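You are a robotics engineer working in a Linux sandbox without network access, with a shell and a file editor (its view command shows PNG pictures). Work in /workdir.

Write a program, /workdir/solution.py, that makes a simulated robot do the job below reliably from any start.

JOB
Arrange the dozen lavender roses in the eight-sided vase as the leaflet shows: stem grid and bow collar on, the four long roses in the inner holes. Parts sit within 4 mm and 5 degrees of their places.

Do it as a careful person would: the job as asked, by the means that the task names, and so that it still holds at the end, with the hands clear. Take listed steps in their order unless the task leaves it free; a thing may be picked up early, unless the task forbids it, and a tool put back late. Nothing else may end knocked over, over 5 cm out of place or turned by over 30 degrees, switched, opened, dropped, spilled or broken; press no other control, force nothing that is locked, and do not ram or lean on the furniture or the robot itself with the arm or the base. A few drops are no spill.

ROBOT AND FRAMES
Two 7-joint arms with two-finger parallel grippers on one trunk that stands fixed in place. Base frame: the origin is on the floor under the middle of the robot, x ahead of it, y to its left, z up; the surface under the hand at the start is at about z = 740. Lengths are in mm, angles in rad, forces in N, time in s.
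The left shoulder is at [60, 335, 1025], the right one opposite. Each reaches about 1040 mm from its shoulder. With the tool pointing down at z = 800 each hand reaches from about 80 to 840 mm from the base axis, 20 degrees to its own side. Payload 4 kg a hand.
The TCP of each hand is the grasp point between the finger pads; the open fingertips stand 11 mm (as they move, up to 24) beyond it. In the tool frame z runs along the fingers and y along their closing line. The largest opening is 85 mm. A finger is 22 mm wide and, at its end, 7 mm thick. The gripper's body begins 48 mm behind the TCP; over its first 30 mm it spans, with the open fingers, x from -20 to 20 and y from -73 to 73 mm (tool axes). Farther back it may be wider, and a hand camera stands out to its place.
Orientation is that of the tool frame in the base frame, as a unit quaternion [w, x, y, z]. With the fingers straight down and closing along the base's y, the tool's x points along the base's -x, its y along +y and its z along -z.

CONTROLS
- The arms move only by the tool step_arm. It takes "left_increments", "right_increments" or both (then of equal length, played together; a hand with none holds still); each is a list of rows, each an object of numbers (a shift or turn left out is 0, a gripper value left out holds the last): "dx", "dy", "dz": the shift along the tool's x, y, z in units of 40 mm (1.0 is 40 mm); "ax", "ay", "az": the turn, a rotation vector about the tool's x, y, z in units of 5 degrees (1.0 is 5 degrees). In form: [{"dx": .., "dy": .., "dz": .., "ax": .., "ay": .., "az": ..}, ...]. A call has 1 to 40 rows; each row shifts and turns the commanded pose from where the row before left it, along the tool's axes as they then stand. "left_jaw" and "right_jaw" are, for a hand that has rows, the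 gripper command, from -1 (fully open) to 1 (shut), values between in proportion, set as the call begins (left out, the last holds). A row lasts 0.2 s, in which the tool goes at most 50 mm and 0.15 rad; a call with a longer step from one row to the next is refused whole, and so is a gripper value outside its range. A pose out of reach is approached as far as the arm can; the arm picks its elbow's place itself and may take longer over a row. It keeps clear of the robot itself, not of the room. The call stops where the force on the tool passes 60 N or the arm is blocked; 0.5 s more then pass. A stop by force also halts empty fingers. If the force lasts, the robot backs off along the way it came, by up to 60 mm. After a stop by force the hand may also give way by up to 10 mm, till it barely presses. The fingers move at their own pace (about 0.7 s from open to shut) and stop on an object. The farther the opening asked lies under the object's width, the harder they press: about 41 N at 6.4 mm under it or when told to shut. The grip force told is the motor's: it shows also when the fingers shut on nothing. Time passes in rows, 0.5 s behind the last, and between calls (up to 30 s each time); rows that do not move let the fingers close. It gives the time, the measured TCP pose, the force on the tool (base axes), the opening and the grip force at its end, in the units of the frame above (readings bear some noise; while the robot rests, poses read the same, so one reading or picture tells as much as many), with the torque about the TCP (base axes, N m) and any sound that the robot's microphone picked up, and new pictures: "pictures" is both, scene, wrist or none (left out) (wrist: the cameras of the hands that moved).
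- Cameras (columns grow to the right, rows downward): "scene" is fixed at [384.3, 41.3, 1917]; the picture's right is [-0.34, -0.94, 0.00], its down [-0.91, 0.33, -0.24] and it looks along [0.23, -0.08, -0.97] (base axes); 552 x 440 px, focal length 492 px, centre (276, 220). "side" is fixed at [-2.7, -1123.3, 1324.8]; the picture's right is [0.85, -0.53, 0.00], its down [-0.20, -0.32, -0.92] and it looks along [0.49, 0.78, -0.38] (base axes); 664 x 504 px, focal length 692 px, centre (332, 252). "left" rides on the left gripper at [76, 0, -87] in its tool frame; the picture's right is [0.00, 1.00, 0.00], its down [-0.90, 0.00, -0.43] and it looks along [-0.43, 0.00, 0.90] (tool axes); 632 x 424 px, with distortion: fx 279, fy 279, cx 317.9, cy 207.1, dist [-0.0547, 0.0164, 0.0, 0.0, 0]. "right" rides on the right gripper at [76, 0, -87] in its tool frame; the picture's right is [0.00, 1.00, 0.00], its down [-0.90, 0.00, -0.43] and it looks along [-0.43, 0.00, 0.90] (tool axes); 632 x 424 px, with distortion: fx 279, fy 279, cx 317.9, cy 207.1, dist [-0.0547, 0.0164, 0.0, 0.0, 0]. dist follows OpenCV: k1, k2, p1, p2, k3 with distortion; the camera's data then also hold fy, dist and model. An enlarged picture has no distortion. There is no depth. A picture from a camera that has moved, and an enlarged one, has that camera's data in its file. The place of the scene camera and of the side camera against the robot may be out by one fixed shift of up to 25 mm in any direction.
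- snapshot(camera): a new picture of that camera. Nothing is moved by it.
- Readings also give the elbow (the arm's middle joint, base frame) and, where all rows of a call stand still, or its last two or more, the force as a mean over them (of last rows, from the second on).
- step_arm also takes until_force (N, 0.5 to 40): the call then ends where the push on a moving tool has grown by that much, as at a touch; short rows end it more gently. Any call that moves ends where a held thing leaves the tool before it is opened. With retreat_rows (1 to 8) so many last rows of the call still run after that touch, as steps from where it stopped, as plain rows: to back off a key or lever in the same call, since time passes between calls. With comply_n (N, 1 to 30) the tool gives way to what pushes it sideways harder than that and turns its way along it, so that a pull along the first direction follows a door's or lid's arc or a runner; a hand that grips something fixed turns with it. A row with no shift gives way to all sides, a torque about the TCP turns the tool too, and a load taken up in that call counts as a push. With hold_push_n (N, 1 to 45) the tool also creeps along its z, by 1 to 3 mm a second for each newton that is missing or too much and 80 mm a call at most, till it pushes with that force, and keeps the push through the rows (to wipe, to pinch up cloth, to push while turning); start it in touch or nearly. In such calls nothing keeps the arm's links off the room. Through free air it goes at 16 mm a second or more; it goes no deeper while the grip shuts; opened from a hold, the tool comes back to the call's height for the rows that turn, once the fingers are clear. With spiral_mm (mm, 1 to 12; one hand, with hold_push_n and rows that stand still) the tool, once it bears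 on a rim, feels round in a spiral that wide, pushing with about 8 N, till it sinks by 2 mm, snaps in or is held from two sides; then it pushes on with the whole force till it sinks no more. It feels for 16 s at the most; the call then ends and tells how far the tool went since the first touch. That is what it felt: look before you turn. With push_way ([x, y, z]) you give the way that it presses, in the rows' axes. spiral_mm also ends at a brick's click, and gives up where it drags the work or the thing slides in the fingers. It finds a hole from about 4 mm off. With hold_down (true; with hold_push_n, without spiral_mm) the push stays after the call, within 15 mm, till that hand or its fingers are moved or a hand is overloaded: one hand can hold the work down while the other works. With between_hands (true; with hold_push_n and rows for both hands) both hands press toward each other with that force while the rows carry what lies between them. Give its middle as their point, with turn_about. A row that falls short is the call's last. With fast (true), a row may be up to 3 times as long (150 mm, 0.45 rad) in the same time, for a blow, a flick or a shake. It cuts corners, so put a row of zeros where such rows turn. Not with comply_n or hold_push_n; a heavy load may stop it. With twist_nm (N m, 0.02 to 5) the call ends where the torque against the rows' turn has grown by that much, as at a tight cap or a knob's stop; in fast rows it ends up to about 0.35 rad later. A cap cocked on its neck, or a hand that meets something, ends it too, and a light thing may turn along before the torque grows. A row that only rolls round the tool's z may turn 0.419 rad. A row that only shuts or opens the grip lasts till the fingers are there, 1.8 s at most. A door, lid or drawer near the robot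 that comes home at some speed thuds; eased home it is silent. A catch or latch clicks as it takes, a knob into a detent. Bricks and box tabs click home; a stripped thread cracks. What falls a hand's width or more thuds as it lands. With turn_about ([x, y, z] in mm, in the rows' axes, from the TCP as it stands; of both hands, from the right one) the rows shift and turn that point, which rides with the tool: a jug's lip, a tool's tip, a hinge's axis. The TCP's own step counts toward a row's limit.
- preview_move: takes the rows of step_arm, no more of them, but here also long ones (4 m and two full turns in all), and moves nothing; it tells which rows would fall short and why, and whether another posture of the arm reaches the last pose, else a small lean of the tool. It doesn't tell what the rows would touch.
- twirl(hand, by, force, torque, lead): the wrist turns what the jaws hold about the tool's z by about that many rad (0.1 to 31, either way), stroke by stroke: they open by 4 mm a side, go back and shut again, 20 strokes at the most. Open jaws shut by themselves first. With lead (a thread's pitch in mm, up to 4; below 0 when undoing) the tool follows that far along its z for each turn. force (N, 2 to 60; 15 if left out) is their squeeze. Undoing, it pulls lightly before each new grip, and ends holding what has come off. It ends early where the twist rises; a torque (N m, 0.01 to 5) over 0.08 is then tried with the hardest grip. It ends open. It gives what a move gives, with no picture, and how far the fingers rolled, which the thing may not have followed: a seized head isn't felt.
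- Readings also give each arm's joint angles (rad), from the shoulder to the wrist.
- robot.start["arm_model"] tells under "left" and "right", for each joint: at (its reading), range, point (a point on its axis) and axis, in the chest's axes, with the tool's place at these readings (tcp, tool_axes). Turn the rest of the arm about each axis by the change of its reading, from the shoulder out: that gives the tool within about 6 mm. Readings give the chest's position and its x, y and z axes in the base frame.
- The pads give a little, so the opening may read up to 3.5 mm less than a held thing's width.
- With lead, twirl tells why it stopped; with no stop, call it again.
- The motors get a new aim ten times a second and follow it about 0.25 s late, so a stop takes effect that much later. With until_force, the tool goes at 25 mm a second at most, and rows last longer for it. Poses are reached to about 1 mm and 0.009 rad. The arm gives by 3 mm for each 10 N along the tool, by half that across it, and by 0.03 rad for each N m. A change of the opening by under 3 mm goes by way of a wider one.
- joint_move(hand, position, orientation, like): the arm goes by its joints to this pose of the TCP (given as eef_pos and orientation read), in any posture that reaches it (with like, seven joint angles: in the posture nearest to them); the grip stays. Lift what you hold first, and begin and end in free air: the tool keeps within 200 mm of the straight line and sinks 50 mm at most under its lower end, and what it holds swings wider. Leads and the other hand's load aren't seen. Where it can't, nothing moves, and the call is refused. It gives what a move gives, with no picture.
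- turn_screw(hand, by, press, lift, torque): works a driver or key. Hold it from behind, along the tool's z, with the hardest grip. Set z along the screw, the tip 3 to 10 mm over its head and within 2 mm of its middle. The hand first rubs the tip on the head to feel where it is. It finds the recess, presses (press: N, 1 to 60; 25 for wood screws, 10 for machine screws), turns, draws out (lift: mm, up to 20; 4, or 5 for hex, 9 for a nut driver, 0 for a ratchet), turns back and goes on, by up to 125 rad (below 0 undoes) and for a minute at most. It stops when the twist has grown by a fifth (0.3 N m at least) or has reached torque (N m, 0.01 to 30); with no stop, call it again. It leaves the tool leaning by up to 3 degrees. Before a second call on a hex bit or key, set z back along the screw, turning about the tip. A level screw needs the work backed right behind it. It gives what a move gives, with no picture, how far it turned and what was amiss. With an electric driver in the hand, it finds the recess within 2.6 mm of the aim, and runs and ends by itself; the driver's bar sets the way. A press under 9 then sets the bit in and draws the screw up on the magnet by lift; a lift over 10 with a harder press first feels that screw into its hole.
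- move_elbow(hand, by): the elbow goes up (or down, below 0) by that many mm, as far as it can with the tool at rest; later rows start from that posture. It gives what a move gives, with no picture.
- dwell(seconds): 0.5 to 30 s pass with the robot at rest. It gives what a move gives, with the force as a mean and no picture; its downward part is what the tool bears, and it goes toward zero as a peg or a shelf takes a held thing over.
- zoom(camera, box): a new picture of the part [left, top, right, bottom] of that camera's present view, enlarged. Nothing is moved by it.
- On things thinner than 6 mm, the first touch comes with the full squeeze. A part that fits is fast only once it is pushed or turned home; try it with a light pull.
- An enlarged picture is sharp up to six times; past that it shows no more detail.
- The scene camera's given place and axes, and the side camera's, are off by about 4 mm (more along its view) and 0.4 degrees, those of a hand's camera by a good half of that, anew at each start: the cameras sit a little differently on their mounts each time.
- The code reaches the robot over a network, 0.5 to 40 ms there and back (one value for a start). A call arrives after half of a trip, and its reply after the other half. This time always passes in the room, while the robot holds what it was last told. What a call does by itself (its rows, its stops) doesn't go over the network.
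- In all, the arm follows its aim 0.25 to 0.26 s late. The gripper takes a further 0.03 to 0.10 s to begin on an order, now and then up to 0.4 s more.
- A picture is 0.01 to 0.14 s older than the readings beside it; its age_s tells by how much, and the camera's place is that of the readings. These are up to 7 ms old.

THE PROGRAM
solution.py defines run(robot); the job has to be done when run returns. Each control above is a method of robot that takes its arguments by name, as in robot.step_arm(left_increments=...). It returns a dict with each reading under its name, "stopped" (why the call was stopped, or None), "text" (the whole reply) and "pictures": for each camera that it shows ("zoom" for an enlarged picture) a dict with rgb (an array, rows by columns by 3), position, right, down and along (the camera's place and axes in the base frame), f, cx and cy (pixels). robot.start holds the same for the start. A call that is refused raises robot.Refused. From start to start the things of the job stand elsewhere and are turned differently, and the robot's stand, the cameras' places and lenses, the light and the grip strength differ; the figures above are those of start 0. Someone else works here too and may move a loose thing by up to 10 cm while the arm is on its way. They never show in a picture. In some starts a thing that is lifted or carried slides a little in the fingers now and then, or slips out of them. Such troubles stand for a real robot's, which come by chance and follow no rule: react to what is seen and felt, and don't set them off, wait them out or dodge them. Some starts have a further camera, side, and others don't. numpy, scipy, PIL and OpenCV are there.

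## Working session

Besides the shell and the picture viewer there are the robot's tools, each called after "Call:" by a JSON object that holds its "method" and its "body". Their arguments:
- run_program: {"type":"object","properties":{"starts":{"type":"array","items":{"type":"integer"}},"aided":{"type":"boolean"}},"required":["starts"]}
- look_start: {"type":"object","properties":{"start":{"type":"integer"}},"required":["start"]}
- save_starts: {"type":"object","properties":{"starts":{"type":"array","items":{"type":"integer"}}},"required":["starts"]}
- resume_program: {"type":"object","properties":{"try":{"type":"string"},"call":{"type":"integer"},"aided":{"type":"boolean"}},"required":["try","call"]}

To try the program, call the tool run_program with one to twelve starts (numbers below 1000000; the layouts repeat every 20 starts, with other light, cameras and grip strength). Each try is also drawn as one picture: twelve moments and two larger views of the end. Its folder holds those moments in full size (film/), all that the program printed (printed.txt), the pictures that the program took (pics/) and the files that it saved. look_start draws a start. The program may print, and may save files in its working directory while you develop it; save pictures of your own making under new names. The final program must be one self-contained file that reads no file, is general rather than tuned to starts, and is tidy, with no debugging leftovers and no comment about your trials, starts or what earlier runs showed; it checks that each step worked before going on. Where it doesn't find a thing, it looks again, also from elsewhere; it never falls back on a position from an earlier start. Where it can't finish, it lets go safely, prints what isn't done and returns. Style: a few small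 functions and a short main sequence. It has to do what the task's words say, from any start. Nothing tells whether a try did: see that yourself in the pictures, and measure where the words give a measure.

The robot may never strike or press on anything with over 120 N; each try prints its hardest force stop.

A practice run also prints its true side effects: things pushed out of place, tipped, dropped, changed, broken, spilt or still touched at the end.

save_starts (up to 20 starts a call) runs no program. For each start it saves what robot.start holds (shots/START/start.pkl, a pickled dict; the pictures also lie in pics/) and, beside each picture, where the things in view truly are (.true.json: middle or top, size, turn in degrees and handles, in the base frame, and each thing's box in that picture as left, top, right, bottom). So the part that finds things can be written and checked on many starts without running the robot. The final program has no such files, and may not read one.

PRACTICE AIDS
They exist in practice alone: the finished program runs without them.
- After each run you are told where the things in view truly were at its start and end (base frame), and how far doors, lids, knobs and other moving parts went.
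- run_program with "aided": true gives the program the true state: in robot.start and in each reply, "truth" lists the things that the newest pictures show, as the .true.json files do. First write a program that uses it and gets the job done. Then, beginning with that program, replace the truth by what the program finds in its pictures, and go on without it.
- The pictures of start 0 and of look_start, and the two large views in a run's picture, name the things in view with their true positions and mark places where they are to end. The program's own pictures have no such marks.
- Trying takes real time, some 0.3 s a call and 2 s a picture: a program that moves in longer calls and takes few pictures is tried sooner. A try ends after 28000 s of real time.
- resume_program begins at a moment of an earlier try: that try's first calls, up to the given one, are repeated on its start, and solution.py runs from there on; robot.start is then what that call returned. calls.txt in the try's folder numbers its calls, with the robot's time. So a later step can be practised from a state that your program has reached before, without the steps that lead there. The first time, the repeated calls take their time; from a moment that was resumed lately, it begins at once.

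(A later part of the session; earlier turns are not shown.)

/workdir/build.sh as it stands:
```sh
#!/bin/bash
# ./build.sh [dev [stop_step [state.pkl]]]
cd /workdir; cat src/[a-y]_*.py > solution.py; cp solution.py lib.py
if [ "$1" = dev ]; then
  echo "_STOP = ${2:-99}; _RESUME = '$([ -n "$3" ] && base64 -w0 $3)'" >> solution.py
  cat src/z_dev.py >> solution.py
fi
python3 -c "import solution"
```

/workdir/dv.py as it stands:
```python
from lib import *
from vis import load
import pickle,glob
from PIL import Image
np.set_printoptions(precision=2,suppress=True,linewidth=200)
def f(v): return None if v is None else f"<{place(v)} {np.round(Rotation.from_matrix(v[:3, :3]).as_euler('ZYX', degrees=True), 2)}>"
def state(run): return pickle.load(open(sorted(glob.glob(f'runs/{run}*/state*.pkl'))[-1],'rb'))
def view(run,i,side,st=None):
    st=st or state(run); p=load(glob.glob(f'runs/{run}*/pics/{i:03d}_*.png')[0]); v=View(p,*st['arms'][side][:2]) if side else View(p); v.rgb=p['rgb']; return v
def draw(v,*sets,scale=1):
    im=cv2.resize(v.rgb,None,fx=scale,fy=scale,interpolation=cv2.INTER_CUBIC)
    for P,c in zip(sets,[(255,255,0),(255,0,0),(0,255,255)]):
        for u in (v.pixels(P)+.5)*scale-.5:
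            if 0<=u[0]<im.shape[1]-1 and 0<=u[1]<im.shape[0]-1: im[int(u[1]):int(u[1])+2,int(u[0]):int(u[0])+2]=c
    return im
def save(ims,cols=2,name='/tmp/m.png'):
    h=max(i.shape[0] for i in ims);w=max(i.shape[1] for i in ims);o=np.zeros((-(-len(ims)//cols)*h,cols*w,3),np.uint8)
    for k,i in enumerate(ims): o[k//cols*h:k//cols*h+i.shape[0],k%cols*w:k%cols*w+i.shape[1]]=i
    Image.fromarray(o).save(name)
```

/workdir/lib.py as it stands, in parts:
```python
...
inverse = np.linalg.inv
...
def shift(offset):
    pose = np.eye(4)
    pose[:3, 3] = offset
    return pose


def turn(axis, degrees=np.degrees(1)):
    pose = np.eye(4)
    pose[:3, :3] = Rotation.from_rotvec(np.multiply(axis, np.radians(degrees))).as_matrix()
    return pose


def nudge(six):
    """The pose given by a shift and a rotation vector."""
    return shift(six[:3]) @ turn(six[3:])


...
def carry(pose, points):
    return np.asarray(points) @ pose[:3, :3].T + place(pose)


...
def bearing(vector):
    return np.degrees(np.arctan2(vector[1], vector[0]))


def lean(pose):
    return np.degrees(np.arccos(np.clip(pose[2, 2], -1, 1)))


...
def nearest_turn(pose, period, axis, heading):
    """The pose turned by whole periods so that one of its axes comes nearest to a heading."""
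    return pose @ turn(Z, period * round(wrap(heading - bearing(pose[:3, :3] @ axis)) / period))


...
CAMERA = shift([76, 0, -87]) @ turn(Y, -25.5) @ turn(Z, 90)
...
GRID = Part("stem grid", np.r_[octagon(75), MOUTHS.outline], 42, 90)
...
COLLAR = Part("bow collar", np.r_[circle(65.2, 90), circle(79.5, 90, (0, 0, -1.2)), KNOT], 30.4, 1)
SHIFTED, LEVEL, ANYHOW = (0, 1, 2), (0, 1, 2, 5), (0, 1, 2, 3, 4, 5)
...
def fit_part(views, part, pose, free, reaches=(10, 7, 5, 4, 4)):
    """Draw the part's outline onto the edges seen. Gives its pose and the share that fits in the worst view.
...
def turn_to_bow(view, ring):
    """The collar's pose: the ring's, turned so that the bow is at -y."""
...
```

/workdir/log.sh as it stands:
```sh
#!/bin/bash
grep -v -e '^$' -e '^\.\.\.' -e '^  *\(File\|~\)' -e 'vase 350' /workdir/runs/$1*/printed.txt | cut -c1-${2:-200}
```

```bash
cd /workdir && for r in 029_start8 029_start10 029_start11; do echo "## $r"; ./log.sh $r 250 | grep -e DEV -e ===== | sed 's/ \[.*//; s/<.*//' | cut -c1-170; done
```

```text
## 029_start8
===== 0/0 step 0 calibrate () 
===== 92/45 step 1 fit_grid () 
===== 158/81 step 2 fit_collar () 
      DEV 82 joint_move orientation {'g': (452.0, 90.0, -68.0)}
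===== 257/133 step 3 plant_rose (1) 
      DEV 159 step_arm until_force {1: (-3.3, -0.4, 3)}
      DEV 160 step_arm left_jaw {1: (3.4, -0.8, 5)}
===== 312/162 step 4 plant_rose (0) 
      DEV 188 step_arm until_force {0: (1.5, -1.6, 4)}
      DEV 189 step_arm left_jaw {0: (2.4, -1.2, 4)}
===== 361/191 step 5 plant_rose (3) 
      DEV 218 step_arm until_force {1: (3.7, -1.8, 5), 3: (2.2, 1.9, 4)}
      DEV 219 step_arm right_jaw {3: (3.5, 1.4, 4)}
===== 413/221 step 6 plant_rose (2) 
      DEV 246 step_arm until_force {2: (-2.3, 2.2, 3)}
      DEV 247 step_arm right_jaw {2: (-0.0, 2.1, 4)}
===== 460/249 step 7 plant_rose (7) 
===== 515/280 step 8 plant_rose (10) 
===== 570/312 step 9 plant_rose (8) 
      DEV 313 joint_move orientation {1: (2.8, -2.2, 5), 2: (0.9, 2.5, 4)}
      DEV 337 step_arm until_force {3: (4.4, 1.8, 4)}
      DEV 338 step_arm until_force {'g': (452.0, 90.0, -67.0), 1: (3.7, -1.8, 5)}
===== 622/341 step 10 plant_rose (9) 
===== 703/380 step 11 plant_rose (11) 
===== 766/413 step 12 plant_rose (4) 
      DEV 443 step_arm left_increments {1: (2.8, -2.2, 5)}
===== 819/444 step 13 plant_rose (6) 
      DEV 469 step_arm until_force {'g': (452.0, 90.0, -68.0)}
===== 867/472 step 14 plant_rose (5) 
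===== 916/501 step 15 withdraw () 
## 029_start10
===== 0/0 step 0 calibrate () 
===== 101/45 step 1 fit_grid () 
===== 194/92 step 2 fit_collar () 
      DEV 93 joint_move orientation {'g': (500.0, -11.0, -67.0)}
===== 296/145 step 3 plant_rose (1) 
      DEV 170 step_arm until_force {1: (-1.7, 3.5, 3)}
      DEV 171 step_arm left_jaw {1: (1.4, 3.8, 4)}
===== 349/173 step 4 plant_rose (0) 
      DEV 199 step_arm until_force {'g': (499.0, -11.0, -67.0), 0: (-5.0, 1.1, 2), 1: (2.0, 5.1, 4)}
      DEV 200 step_arm left_jaw {0: (-2.8, 0.9, 3)}
===== 398/202 step 5 plant_rose (3) 
      DEV 230 step_arm until_force {1: (2.4, 4.2, 4), 3: (0.7, 0.2, 4)}
      DEV 231 step_arm right_jaw {3: (1.7, 0.6, 4)}
===== 455/233 step 6 plant_rose (2) 
      DEV 258 step_arm until_force {2: (0.4, 1.2, 3)}
      DEV 259 step_arm right_jaw {2: (2.0, -0.3, 4)}
===== 503/261 step 7 plant_rose (7) 
      DEV 288 step_arm until_force {'g': (500.0, -11.0, -67.0), 0: (-1.9, 1.3, 3)}
===== 560/291 step 8 plant_rose (10) 
      DEV 320 step_arm right_increments {0: (-1.5, 0.4, 3), 3: (2.6, 1.0, 4), 2: (1.7, 0.6, 4)}
===== 613/321 step 9 plant_rose (8) 
===== 666/351 step 10 plant_rose (9) 
===== 717/380 step 11 plant_rose (11) 
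===== 781/412 step 12 plant_rose (4) 
      DEV 414 joint_move orientation {0: (-1.9, 1.3, 3)}
===== 835/442 step 13 plant_rose (6) 
      DEV 469 step_arm until_force {1: (3.3, 4.5, 4)}
===== 889/472 step 14 plant_rose (5) 
===== 964/508 step 15 withdraw () 
## 029_start11
===== 0/0 step 0 calibrate () 
===== 90/46 step 1 fit_grid () 
===== 152/82 step 2 fit_collar () 
      DEV 83 joint_move orientation {'g': (455.0, 40.0, -79.0)}
===== 239/131 step 3 plant_rose (0) 
      DEV 156 step_arm until_force {0: (0.0, -0.4, 3)}
      DEV 157 step_arm left_jaw {0: (0.6, -1.2, 3)}
===== 285/159 step 4 plant_rose (1) 
      DEV 185 step_arm until_force {'g': (456.0, 40.0, -79.0), 1: (0.3, -2.6, 4)}
      DEV 186 step_arm left_jaw {1: (2.0, -1.5, 4)}
===== 334/188 step 5 plant_rose (3) 
      DEV 215 step_arm until_force {3: (-0.5, 0.4, 3)}
      DEV 216 step_arm right_jaw {3: (1.7, 0.7, 4)}
===== 388/218 step 6 plant_rose (2) 
      DEV 244 step_arm until_force {'g': (455.0, 40.0, -79.0), 2: (0.9, 0.2, 4)}
===== 437/247 step 7 plant_rose (11) 
===== 492/277 step 8 plant_rose (8) 
      DEV 279 joint_move orientation {2: (1.4, -0.7, 4)}
      DEV 304 step_arm until_force {'g': (455.0, 40.0, -80.0), 1: (3.9, -2.6, 4), 0: (0.3, 1.0, 3), 3: (0.9, 0.2, 4), 2: (2.2, -3.7, 4)}
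===== 546/307 step 9 plant_rose (10) 
      DEV 336 step_arm right_increments {1: (3.9, -2.6, 5)}
      DEV 348 step_arm until_force {'g': (455.0, 41.0, -80.0)}
      DEV 350 step_arm right_increments {0: (1.2, 1.5, 3)}
===== 619/351 step 10 plant_rose (9) 
===== 669/381 step 11 plant_rose (4) 
      DEV 409 step_arm until_force {0: (1.2, 1.5, 4)}
===== 731/413 step 12 plant_rose (7) 
      DEV 414 joint_move orientation {1: (4.5, -3.5, 5), 2: (1.4, -4.3, 4)}
===== 784/443 step 13 plant_rose (5) 
      DEV 469 step_arm until_force {0: (2.0, 2.1, 4)}
===== 834/472 step 14 plant_rose (6) 
===== 882/501 step 15 withdraw () 
```

```bash
cd /workdir && cat > dev_end.py <<'E'
"""deviation of every part's middle from its place, in the vase's frame"""
import sys,re,glob,numpy as np
def things(d):
    t=[l for l in open(d+'/printed.txt') if l.startswith('END')]
    return [(n.strip(),*map(float,v)) for n,*v in re.findall(r'(eight|stem |bow c|long |short)\((-?\d+),(-?\d+),(-?\d+) y(-?\d+) t(\d+)',t[0])] if t else []
def mk(v,g,c,L,S): return [('eight',*v[:2],840,v[2],0),('stem',*g[:2],938,g[2],0),('bow c',*c[:2],933,c[2],0)]+[('long',*p,1109,0,0) for p in zip(L[::2],L[1::2])]+[('short',*p,1007,0,0) for p in zip(S[::2],S[1::2])]
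def report(name,T):
    one=lambda n:[t for t in T if t[0]==n][0]
    v,g,c=one('eight'),one('stem'),one('bow c'); yaw=-67.5 if v[4] in(-67,-68) else v[4]; out={}
    rel=lambda t,a:complex(t[1]-v[1],t[2]-v[2])*np.exp(-1j*np.radians(yaw+a))
    for t in T:
        if t[0] in('long','short') and t[3]>900:
            L=t[0]=='long'; per,off,r=(90,45,33.8) if L else (45,22.5,57.9)
            z=rel(t,90+off); k=round(np.degrees(np.angle(z))/per); out[k%4 if L else 4+k%8]=abs(z*np.exp(-1j*np.radians(k*per))-r)
    print(name.ljust(12),'grid %.1f %+.1fdeg  collar %.1f %+.1fdeg '%(abs(rel(g,0)),g[4]-yaw,abs(rel(c,0)+6.5j),c[4]-yaw),'long',*['%.1f'%out[k] for k in sorted(out) if k<4],' short',*['%.1f'%out[k] for k in sorted(out) if k>3])
if __name__=='__main__':
    for d in sorted(glob.glob('runs/%s*'%(sys.argv+['0'])[1])):
        T=things(d)
        if sum(t[3]>1000 for t in T)>3 and T[0][0]=='eight': report(d[5:],T)
E
python3 dev_end.py; python3 - <<'E'
from dev_end import *
report('23',mk((500,90,-68),(499,89,-68),(493,86,-68),[514,125,467,101,533,77,486,60],[458,131,558,90,542,130,499,148,458,48,541,48,440,89,499,31]))
report('44',mk((550,90,-68),(551,90,-66),(544,88,-65),[565,126,519,101,587,79,539,57],[508,131,610,92,592,133,550,149,553,31,593,50,492,88,510,47]))
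report('71',mk((455,40,-79),(456,40,-78),(450,38,-79),[428,59,477,73,487,23,438,12],[468,98,505,73,398,51,423,89,446,-18,408,7,514,29,490,-8]))
E
for r in 029_start8 029_start10; do ./log.sh $r 150 | sed -n '/step 1 /,/step 3 /p' | grep -v -e match_part -e '^fit'; ./log.sh $r | grep mounts; done
```

```text
016_start5   grid 1.0 -0.5deg  collar 2.1 +0.5deg  long 1.1 2.1 3.9 4.4  short
018_start1   grid 1.0 +0.0deg  collar 2.9 -6.0deg  long 5.2 4.9 6.6 6.8  short 176.4
022_start1   grid 1.0 -1.0deg  collar 2.1 -1.0deg  long 1.5 5.9 3.9 2.4  short 0.9 1.2 0.2 2.7 2.2 2.8 2.9 1.9
025_start0   grid 1.4 +0.5deg  collar 0.5 -0.5deg  long 4.4 0.2 4.8 6.1  short 1.1 1.0 0.1 2.0 2.3 3.7 3.2 2.1
025_start12  grid 1.0 +0.5deg  collar 1.1 -0.5deg  long 3.2 3.0 2.6 4.8  short 2.3 1.5 1.1 0.1 1.4 2.3 3.1 2.3
029_start10  grid 1.0 +0.5deg  collar 3.7 +1.5deg  long 2.3 5.6 1.8 2.8  short 0.1 0.1 2.2 1.5 2.1 2.3 1.5 1.1
029_start11  grid 1.0 -1.0deg  collar 1.9 -1.0deg  long 3.1 5.5 4.2 1.0  short 1.3 1.3 2.7 2.8 2.1 1.5 0.7 0.5
029_start8   grid 2.0 -0.5deg  collar 4.3 +0.5deg  long 2.7 3.5 2.6 4.8  short 3.1 2.3 1.4 0.9 2.2 2.3 2.3 3.3
23           grid 1.4 -0.5deg  collar 1.8 -0.5deg  long 3.9 2.6 1.6 1.8  short 1.4 1.0 1.1 2.3 1.5 1.5 1.1 0.1
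44           grid 1.0 +1.5deg  collar 0.5 +2.5deg  long 5.2 1.9 2.6 6.1  short 2.3 1.1 1.1 2.0 2.3 3.2 2.3 2.9
71           grid 1.0 +1.0deg  collar 1.6 +0.0deg  long 5.9 1.0 1.9 4.4  short 2.0 1.9 0.7 0.6 1.7 2.8 3.1 2.3
===== 92/45 step 1 fit_grid () <[451.2  89.1 940. ] [24.  0.  0.]>
104/49 see_part  vase -> (<[451.2  90.9 938.7] [22.5  0.   0. ]> 0.87)
112/54 see_part  stem grid -> (<[282.8  90.8 782.3] [21.4  0.   0. ]> 1.00)
118/58 fit_part  stem grid -> (<[282.5  90.7 782.6] [21.4  0.   0. ]> 0.90)
    120/59 glide touch False [282.6  90.8 809.3] left [-0.3  0.   0. ] F [ 0.1 -0.2 -0.5] w 28.4
124/62 take left 29 17 -> <[282.4  91.  809.3] [-158.8   -0.1  179.9]>
      TRUE stem (283,89,896 y-69 t0)
137/68 see_part  vase -> (<[450.8  90.9 939.6] [23.3  0.   0. ]> 0.56)
      TRUE stem (450,90,1037 y-67 t0)
137/70 held part <[ 0.5 -1.1 27. ] [ 179.8    0.2 -180. ]> shares (0.73 0.73 0.73 0.73)
    145/72 glide touch False [ 450.8   92.2 1017. ] left [-0.6  0.1  0.3] F [ 0.2  0.1 -3.3] w 17.1
    147/73 glide touch False [ 451.7   92.8 1001.6] left [-0.1  0.8  0. ] F [-1.  -0.6 -4. ] w 17.1
    148/74 glide touch False [451.1  91.5 989.7] left [-0.5 -0.1  0.1] F [-0.3 -0.4 -4.3] w 17.1
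    150/75 glide touch True [451.9  91.7 973.1] left [ 0.1 -0.2  5.4] F [-1.2  0.1 -2.5] w 17.1
158/81 see_part  stem grid -> (<[452.5  90.7 946.1] [22.5  0.   0. ]> 0.96)
      TRUE stem (452,90,938 y-68 t0)
===== 158/81 step 2 fit_collar () <[452.5  90.7 946.1] [22.5  0.   0. ]>
      DEV 82 joint_move orientation {'g': (452.0, 90.0, -68.0)} [463.2, 118.3, 1118.2] [391.7, -351.0, 1109.6]
159/83 see_part  bow collar -> (<[452.6  90.3 965. ] [114.4   0.    0. ]> 0.25)
163/87 see_part  bow collar -> (<[624.   91.  770.5] [89.9  0.   0. ]> 0.85)
      TRUE rose (858,61,873 y-92 t0)
178/93 fit_part  bow collar -> (<[623.7  90.9 771. ] [89.9  0.   0. ]> 0.74)
    180/94 glide touch False [614.7 163.9 782.3] left [ 0.1  0.5 -0.2] F [ 0.1  0.3 -0.2] w 26.7
184/97 take left 26.50 14.50 -> <[614.6 164.  783.4] [  7.5   0.2 179.9]>
      TRUE bow c(628,89,874 y89 t0)
187/98 !!!!! SETBACK the left arm finds no clear way
205/107 see_part  grid on the vase -> (<[452.7  91.8 945.1] [22.5  0.   0. ]> 0.90)
      TRUE bow c(448,88,1045 y-70 t9)
205/109 held part <[-1.7 70.8 10.3] [-82.2  -0.2 177.5]> shares (0.39 0.40 0.40 0.30)
    214/111 glide touch False [ 486.    28.4 1004.4] left [-0.4 -0.1 -0.1] F [ 0.4 -0.3 -1. ] w 13.1
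    216/112 glide touch False [486.2  28.2 989.5] left [-0.3 -0.3 -0.1] F [-0.1 -0.9  1.5] w 13.1
    217/113 glide touch True [486.4  28.  989.5] left [-0.2 -0.6 12. ] F [0.2 0.8 0.8] w 13.1
236/122 see_part  grid on the vase -> (<[452.5  90.7 944.9] [22.6  0.   0. ]> 0.93)
      TRUE bow c(446,89,933 y-73 t0)
239/124 see_part  bow collar -> (<[453.3  92.2 948.1] [-73.1   0.    0. ]> 0.79)
    248/127 glide touch False [358.5 125.1 957.9] left [-0.6  0.1 -0.2] F [0.4 0.3 0.1] w 0.0
    251/128 glide touch False [353.8 102.3 957.6] left [-0.2  0.5 -0.5] F [-0.3  0.1 -0.1] w 0.0
253/130 turn_collar left -> None
      TRUE bow c(448,85,933 y-67 t0)
257/133 see_part  bow collar -> (<[454.5  89.  948.1] [-66.9   0.    0. ]> 0.75)
===== 257/133 step 3 plant_rose (1) <[452.5  90.7 944.9] [22.6  0.   0. ]>
mounts [('left', array([-0.1,  1.4, -1. ]), '<[-1.6 -1.3  0.4] [-0.   0.2 -0.3]>'), ('right', array([0. , 0. , 0.3]), '<[ 0.1  0.7 -1.5] [-0.   0.1  0.2]>')] real 1672 cpu 99
===== 101/45 step 1 fit_grid () <[498.6  -8.3 940. ] [24.  0.  0.]>
112/49 see_part  vase -> (<[500.4 -11.5 938.7] [22.4  0.   0. ]> 0.80)
127/56 see_part  stem grid -> (<[342.6 -10.9 782.1] [22.5  0.   0. ]> 0.97)
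141/62 fit_part  stem grid -> (<[342.  -10.9 782.1] [22.5  0.   0. ]> 0.91)
    143/63 glide touch False [341.7 -11.5 808.9] left [-0.9 -0.6 -0.2] F [ 0.9  0.9 -1.4] w 29.1
147/66 take left 29 17 -> <[341.8 -11.6 809.2] [-157.6    0.1 -180. ]>
      TRUE stem (343,-8,894 y-67 t0)
163/74 see_part  vase -> (<[499.5 -13.2 941.4] [22.8  0.   0. ]> 0.62)
      TRUE stem (504,-8,1038 y-68 t19)
163/76 held part <[-3.   0.6 26.8] [-178.7   19.3 -179.2]> shares (0.69 0.69 0.69 0.68)
163/76 !!!!! SETBACK the stem grid has turned in the fingers
171/79 see_part  vase -> (<[499.5 -13.1 941.4] [22.8  0.   0. ]> 0.62)
      TRUE stem (500,-10,1037 y-67 t0)
171/81 held part <[-2.4  0.8 27.3] [-178.9   19.4 -179.3]> shares (0.67 0.67 0.68 0.68)
    180/83 glide touch False [ 507.    -9.5 1016.8] left [ 0.  -0.1  0.5] F [ 0.3  0.1 -4.2] w 16.9
    182/84 glide touch False [ 507.7   -8.8 1001.4] left [0.7 0.4 0.4] F [-0.6 -0.1 -4.5] w 16.9
    183/85 glide touch False [506.8  -9.3 988.3] left [ 0.3  0.2 -0.6] F [-0.7  0.1 -3.7] w 16.9
    184/86 glide touch True [506.5  -9.6 972.8] left [-0.1 -0.2  5.3] F [ 0.1  0.6 -1.9] w 16.9
194/92 see_part  stem grid -> (<[500.4 -11.8 946.5] [22.7  0.   0. ]> 0.97)
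      TRUE stem (500,-11,938 y-67 t0)
===== 194/92 step 2 fit_collar () <[500.4 -11.8 946.5] [22.7  0.   0. ]>
      DEV 93 joint_move orientation {'g': (500.0, -11.0, -67.0)} [510.4, 18.6, 1118.2] [438.9, -448.3, 1110.5]
195/94 see_part  bow collar -> (<[496.7 -21.2 948.3] [117.2   0.    0. ]> 0.20)
203/99 see_part  bow collar -> (<[673.5 -11.  770.5] [89.6  0.   0. ]> 0.88)
      TRUE rose (897,-13,873 y-91 t0)
218/105 fit_part  bow collar -> (<[673.2 -10.9 771. ] [89.6  0.   0. ]> 0.73)
    220/106 glide touch False [663.9  60.9 782.3] left [-0.6 -0.5 -0.2] F [-0.6 -0.4  0.4] w 26.2
224/109 take left 26.50 14.50 -> <[664.   61.  782.5] [  7.   -0.1 179.9]>
      TRUE bow c(676,-10,875 y87 t1)
226/110 !!!!! SETBACK the left arm finds no clear way
230/111 !!!!! SETBACK the left arm finds no clear way
233/112 !!!!! SETBACK the left arm finds no clear way
249/119 see_part  grid on the vase -> (<[500.4 -11.  945.5] [22.9  0.   0. ]> 0.86)
      TRUE bow c(496,-11,1036 y-70 t2)
249/121 held part <[-2.3 73.5 11.5] [ -85.    -0.5 -180. ]> shares (0.49 0.49 0.50 0.49)
    257/123 glide touch False [ 532.9  -78.2 1006.2] left [ 0.4 -0.3  0.1] F [ 0.5 -0.9 -1.5] w 14.2
    259/124 glide touch False [532.1 -77.7 990.3] left [-0.1  0.  -0.6] F [-0.7  0.4 -1. ] w 14.2
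    260/125 glide touch False [532.8 -77.6 978.5] left [ 0.3  0.3 -0.8] F [ 0.1 -0.2  0. ] w 14.2
    261/126 glide touch True [532.4 -77.8 969.6] left [0.1 0.3 4. ] F [-0.1 -0.8  0.5] w 14.2
277/134 see_part  grid on the vase -> (<[500.1 -11.7 945.2] [22.7  0.   0. ]> 0.96)
      TRUE bow c(494,-13,933 y-73 t0)
278/136 see_part  bow collar -> (<[500.6 -12.6 947.8] [-72.3   0.    0. ]> 0.78)
    287/139 glide touch False [406.4  18.6 958. ] left [ 0.5 -0.4  0.2] F [ 0.  -0.6  0.9] w 0.0
    290/140 glide touch False [401.6  -3.  957.6] left [ 0.3  0.1 -0.2] F [ 0.7 -0.9  0.2] w 0.0
292/142 turn_collar left -> None
      TRUE bow c(496,-16,933 y-66 t0)
296/145 see_part  bow collar -> (<[502.4 -14.2 948. ] [-66.   0.   0.]> 0.76)
===== 296/145 step 3 plant_rose (1) <[500.1 -11.7 945.2] [22.7  0.   0. ]>
mounts [('left', array([ 0.8, -1.4, -0.7]), '<[ 1.2  1.3 -0.8] [-0.1 -0.1  0.1]>'), ('right', array([ 0. ,  0. , -0.1]), '<[-0.4  0.7  0.6] [ 0.  -0.1  0. ]>')] real 1729 cpu 113
```

```bash
cd /workdir
./build.sh; cat > t15.py <<'E'
from dv import *
import os,time,re,sys
def seq(run): return [(int(os.path.basename(f)[:3]),os.path.basename(f)[4:-4]) for f in sorted(glob.glob(f'runs/{run}/pics/*.png'))]
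cases=[]
for run in '022_start1 025_start0 025_start12 026_start3 027_start4 029_start3 029_start8 029_start9 029_start10 029_start11'.split():
    S=seq(run); st=state(run); T=[(b,c) for a,b,c in zip(S,S[1:],S[2:]) if a[1]==c[1]=='zoom' and c[0]-a[0]==2 and b[1] in('left','right')]
    L=[]; 
    def P(s):
        v=[float(x) for x in re.findall(r'-?\d+\.\d*',s.split('->')[1])]; p=shift(v[:3]); p[:3,:3]=Rotation.from_euler('ZYX',v[3:6],degrees=True).as_matrix(); return p
    for l in open(f'runs/{run}/printed.txt'):
        if 'TRUE bow' in l or 'TRUE stem' in l: tr=l.split('TRUE')[1].split(')')[0]
        if ' fit_part ' in l: lying=P(l)
        if ' take ' in l and '->' in l: held=inverse(P(l))@lying
        if 'part_in_hand' in l or 'held part' in l: L.append((tr,held))
    for (b,c),(tr,held) in zip(T,L):
        sd=1 if b[1]=='left' else -1; V=[view(run,b[0],sd,st),view(run,c[0],-sd,st)]; tool=shift(st['arms'][sd][0])@V[0].given@inverse(CAMERA)
        cases.append((run,COLLAR if 'bow' in tr else GRID,V,tool,held,tr))
def say(p,part): return '(%.0f,%.0f,%.0f y%.1f t%.1f'%(*carry(p,[0,-6.5,-15.3] if part is COLLAR else [0,0,-7.5]),bearing(p[:,0]),lean(p))
def one(i):
    run,part,V,tool,held,tr=cases[i]; out=run+tr
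    for seed in (0,1):
        r=np.random.default_rng(seed); R=[]
        for a in range(-42,43):
            p0=tool@nudge(r.normal([0,0,12,0,0,0],[3,0,3,.08,0,0]))@turn(Y,a*abs(a)**.5/6.5)@shift(-12*Z)@held
            R.append(fit_part(V[:1],part,p0,ANYHOW,(20,12,7,5,4)))
        p,s=max(R,key=lambda e:e[1])
        q=nearest_turn(p,part.period,X,bearing((tool@held)[:,0]))
        p2,s2=max((fit_part(V[:1],part,q@turn(Z,y),ANYHOW) for y in np.arange(-12,13,1.5)),key=lambda e:e[1])
        p3,s3=fit_part(V,part,p2,ANYHOW)
        out+='\n     own %s %.2f yawed %s %.2f both %s %.2f  bow %.1f'%(say(p,part),s,say(p2,part),s2,say(p3,part),s3,bearing(turn_to_bow(V[0],p3)[:,0]))
    return out,p3
if __name__=='__main__':
    from multiprocessing import Pool
    I=[i for i,c in enumerate(cases) if c[1] is COLLAR]; ims=[]
    cv2.setNumThreads(0)
    for i in I:
        o,p=one(i); print(o,flush=True)
        if cases[i][5][-2:] in('t8','t9') or 'start10' in cases[i][0]: ims+=[draw(v,carry(p,COLLAR.outline[:,0])) for v in cases[i][2]]
    save(ims[-6:])
E
python3 t15.py
```

```text
022_start1 bow c(438,142,1035 y-88 t1
     own (437,141,1033 y-89.4 t0.5 0.50 yawed (437,141,1033 y-89.4 t0.5 0.51 both (437,141,1033 y-89.9 t0.5 0.47  bow -88.4
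     own (437,141,1033 y-89.4 t0.5 0.50 yawed (437,141,1033 y-89.5 t0.5 0.52 both (437,141,1033 y-89.9 t0.5 0.46  bow -88.4
025_start0 bow c(546,-11,1035 y-67 t1
     own (547,-11,1033 y-64.9 t0.1 0.54 yawed (547,-11,1033 y-64.8 t0.1 0.54 both (547,-11,1034 y-64.9 t0.4 0.44  bow -65.9
     own (547,-11,1033 y-64.8 t0.0 0.54 yawed (547,-11,1033 y-64.8 t0.1 0.54 both (547,-11,1034 y-64.8 t0.4 0.46  bow -65.8
025_start12 bow c(448,-12,1035 y-65 t1
     own (449,-12,1033 y-62.6 t0.3 0.51 yawed (449,-12,1033 y-62.6 t0.3 0.50 both (449,-12,1035 y-63.4 t0.9 0.50  bow -63.9
     own (448,-12,1034 y-62.6 t0.3 0.50 yawed (449,-12,1033 y-62.5 t0.2 0.50 both (449,-12,1035 y-63.4 t0.8 0.50  bow -63.9
026_start3 bow c(497,90,1044 y-59 t8
     own (497,89,1043 y-59.9 t8.5 0.45 yawed (497,89,1043 y-59.9 t8.6 0.44 both (498,88,1045 y-59.7 t8.1 0.29  bow -58.2
     own (498,88,1044 y-60.1 t7.6 0.42 yawed (497,89,1043 y-59.9 t8.6 0.45 both (498,88,1045 y-59.7 t8.1 0.29  bow -58.2
026_start3 bow c(497,90,1044 y-59 t8
     own (495,89,1042 y-49.3 t12.6 0.42 yawed (496,89,1041 y-42.6 t12.7 0.44 both (494,88,1042 y-41.8 t12.0 0.26  bow -178.5
     own (496,87,1033 y-53.6 t2.5 0.41 yawed (498,86,1032 y-32.6 t2.9 0.40 both (498,86,1034 y-33.9 t3.8 0.27  bow -165.0
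026_start3 bow c(494,85,1032 y-58 t1
     own (494,84,1031 y-56.6 t0.6 0.51 yawed (494,84,1031 y-56.6 t0.6 0.52 both (494,84,1031 y-56.5 t0.9 0.37  bow 77.0
     own (495,83,1031 y-47.4 t0.7 0.51 yawed (494,84,1031 y-56.6 t0.6 0.51 both (494,84,1031 y-56.5 t0.9 0.37  bow 77.0
026_start3 bow c(495,88,1032 y-66 t2
     own (496,86,1031 y-55.6 t1.8 0.52 yawed (496,86,1031 y-55.7 t1.8 0.52 both (496,86,1031 y-55.2 t1.0 0.35  bow 68.3
     own (496,86,1031 y-55.6 t1.8 0.52 yawed (496,86,1031 y-55.6 t1.8 0.52 both (496,86,1031 y-55.3 t1.0 0.34  bow 68.2
027_start4 bow c(546,86,1036 y-58 t1
     own (547,86,1037 y-59.7 t1.9 0.50 yawed (547,86,1036 y-59.6 t2.1 0.54 both (547,86,1036 y-59.6 t1.9 0.48  bow -59.1
     own (547,85,1035 y-60.2 t1.1 0.48 yawed (547,85,1035 y-60.1 t1.1 0.48 both (547,85,1036 y-60.1 t0.8 0.32  bow -59.6
029_start3 bow c(497,89,1035 y-68 t1
     own (498,89,1034 y-69.6 t1.6 0.55 yawed (498,88,1034 y-69.5 t1.6 0.56 both (498,88,1035 y-69.1 t1.0 0.44  bow -69.1
     own (498,88,1035 y-69.6 t1.4 0.55 yawed (498,89,1034 y-69.6 t1.6 0.55 both (498,88,1035 y-69.1 t1.0 0.47  bow -69.1
029_start8 bow c(448,88,1045 y-70 t9
     own (448,86,1033 y-75.3 t5.1 0.41 yawed (449,85,1033 y-63.5 t5.1 0.39 both (449,85,1032 y-66.7 t4.3 0.31  bow -73.7
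     own (449,87,1036 y-74.7 t3.2 0.41 yawed (448,87,1036 y-74.7 t3.2 0.42 both (449,88,1035 y-75.6 t1.2 0.27  bow -74.6
029_start9 bow c(495,39,1035 y-69 t1
     own (495,38,1035 y-69.8 t1.7 0.54 yawed (495,38,1035 y-69.8 t1.7 0.53 both (495,38,1035 y-70.0 t1.4 0.50  bow -69.0
     own (495,38,1035 y-69.8 t1.7 0.53 yawed (495,38,1035 y-69.8 t1.7 0.53 both (495,38,1035 y-70.0 t1.5 0.51  bow -69.0
029_start10 bow c(496,-11,1036 y-70 t2
     own (497,-13,1036 y-72.1 t0.1 0.50 yawed (496,-12,1034 y-72.0 t1.1 0.52 both (496,-12,1034 y-72.0 t0.8 0.51  bow -71.5
     own (496,-12,1034 y-72.0 t1.1 0.52 yawed (496,-12,1034 y-72.0 t1.1 0.52 both (496,-12,1034 y-72.0 t0.8 0.50  bow -71.5
029_start11 bow c(451,42,1039 y-82 t4
     own (451,42,1040 y-82.7 t5.2 0.54 yawed (451,42,1040 y-82.8 t5.3 0.54 both (451,42,1040 y-82.9 t4.9 0.50  bow -81.9
     own (451,42,1040 y-82.7 t5.3 0.54 yawed (451,42,1040 y-82.8 t5.3 0.54 both (451,42,1040 y-82.9 t4.9 0.50  bow -81.9
```

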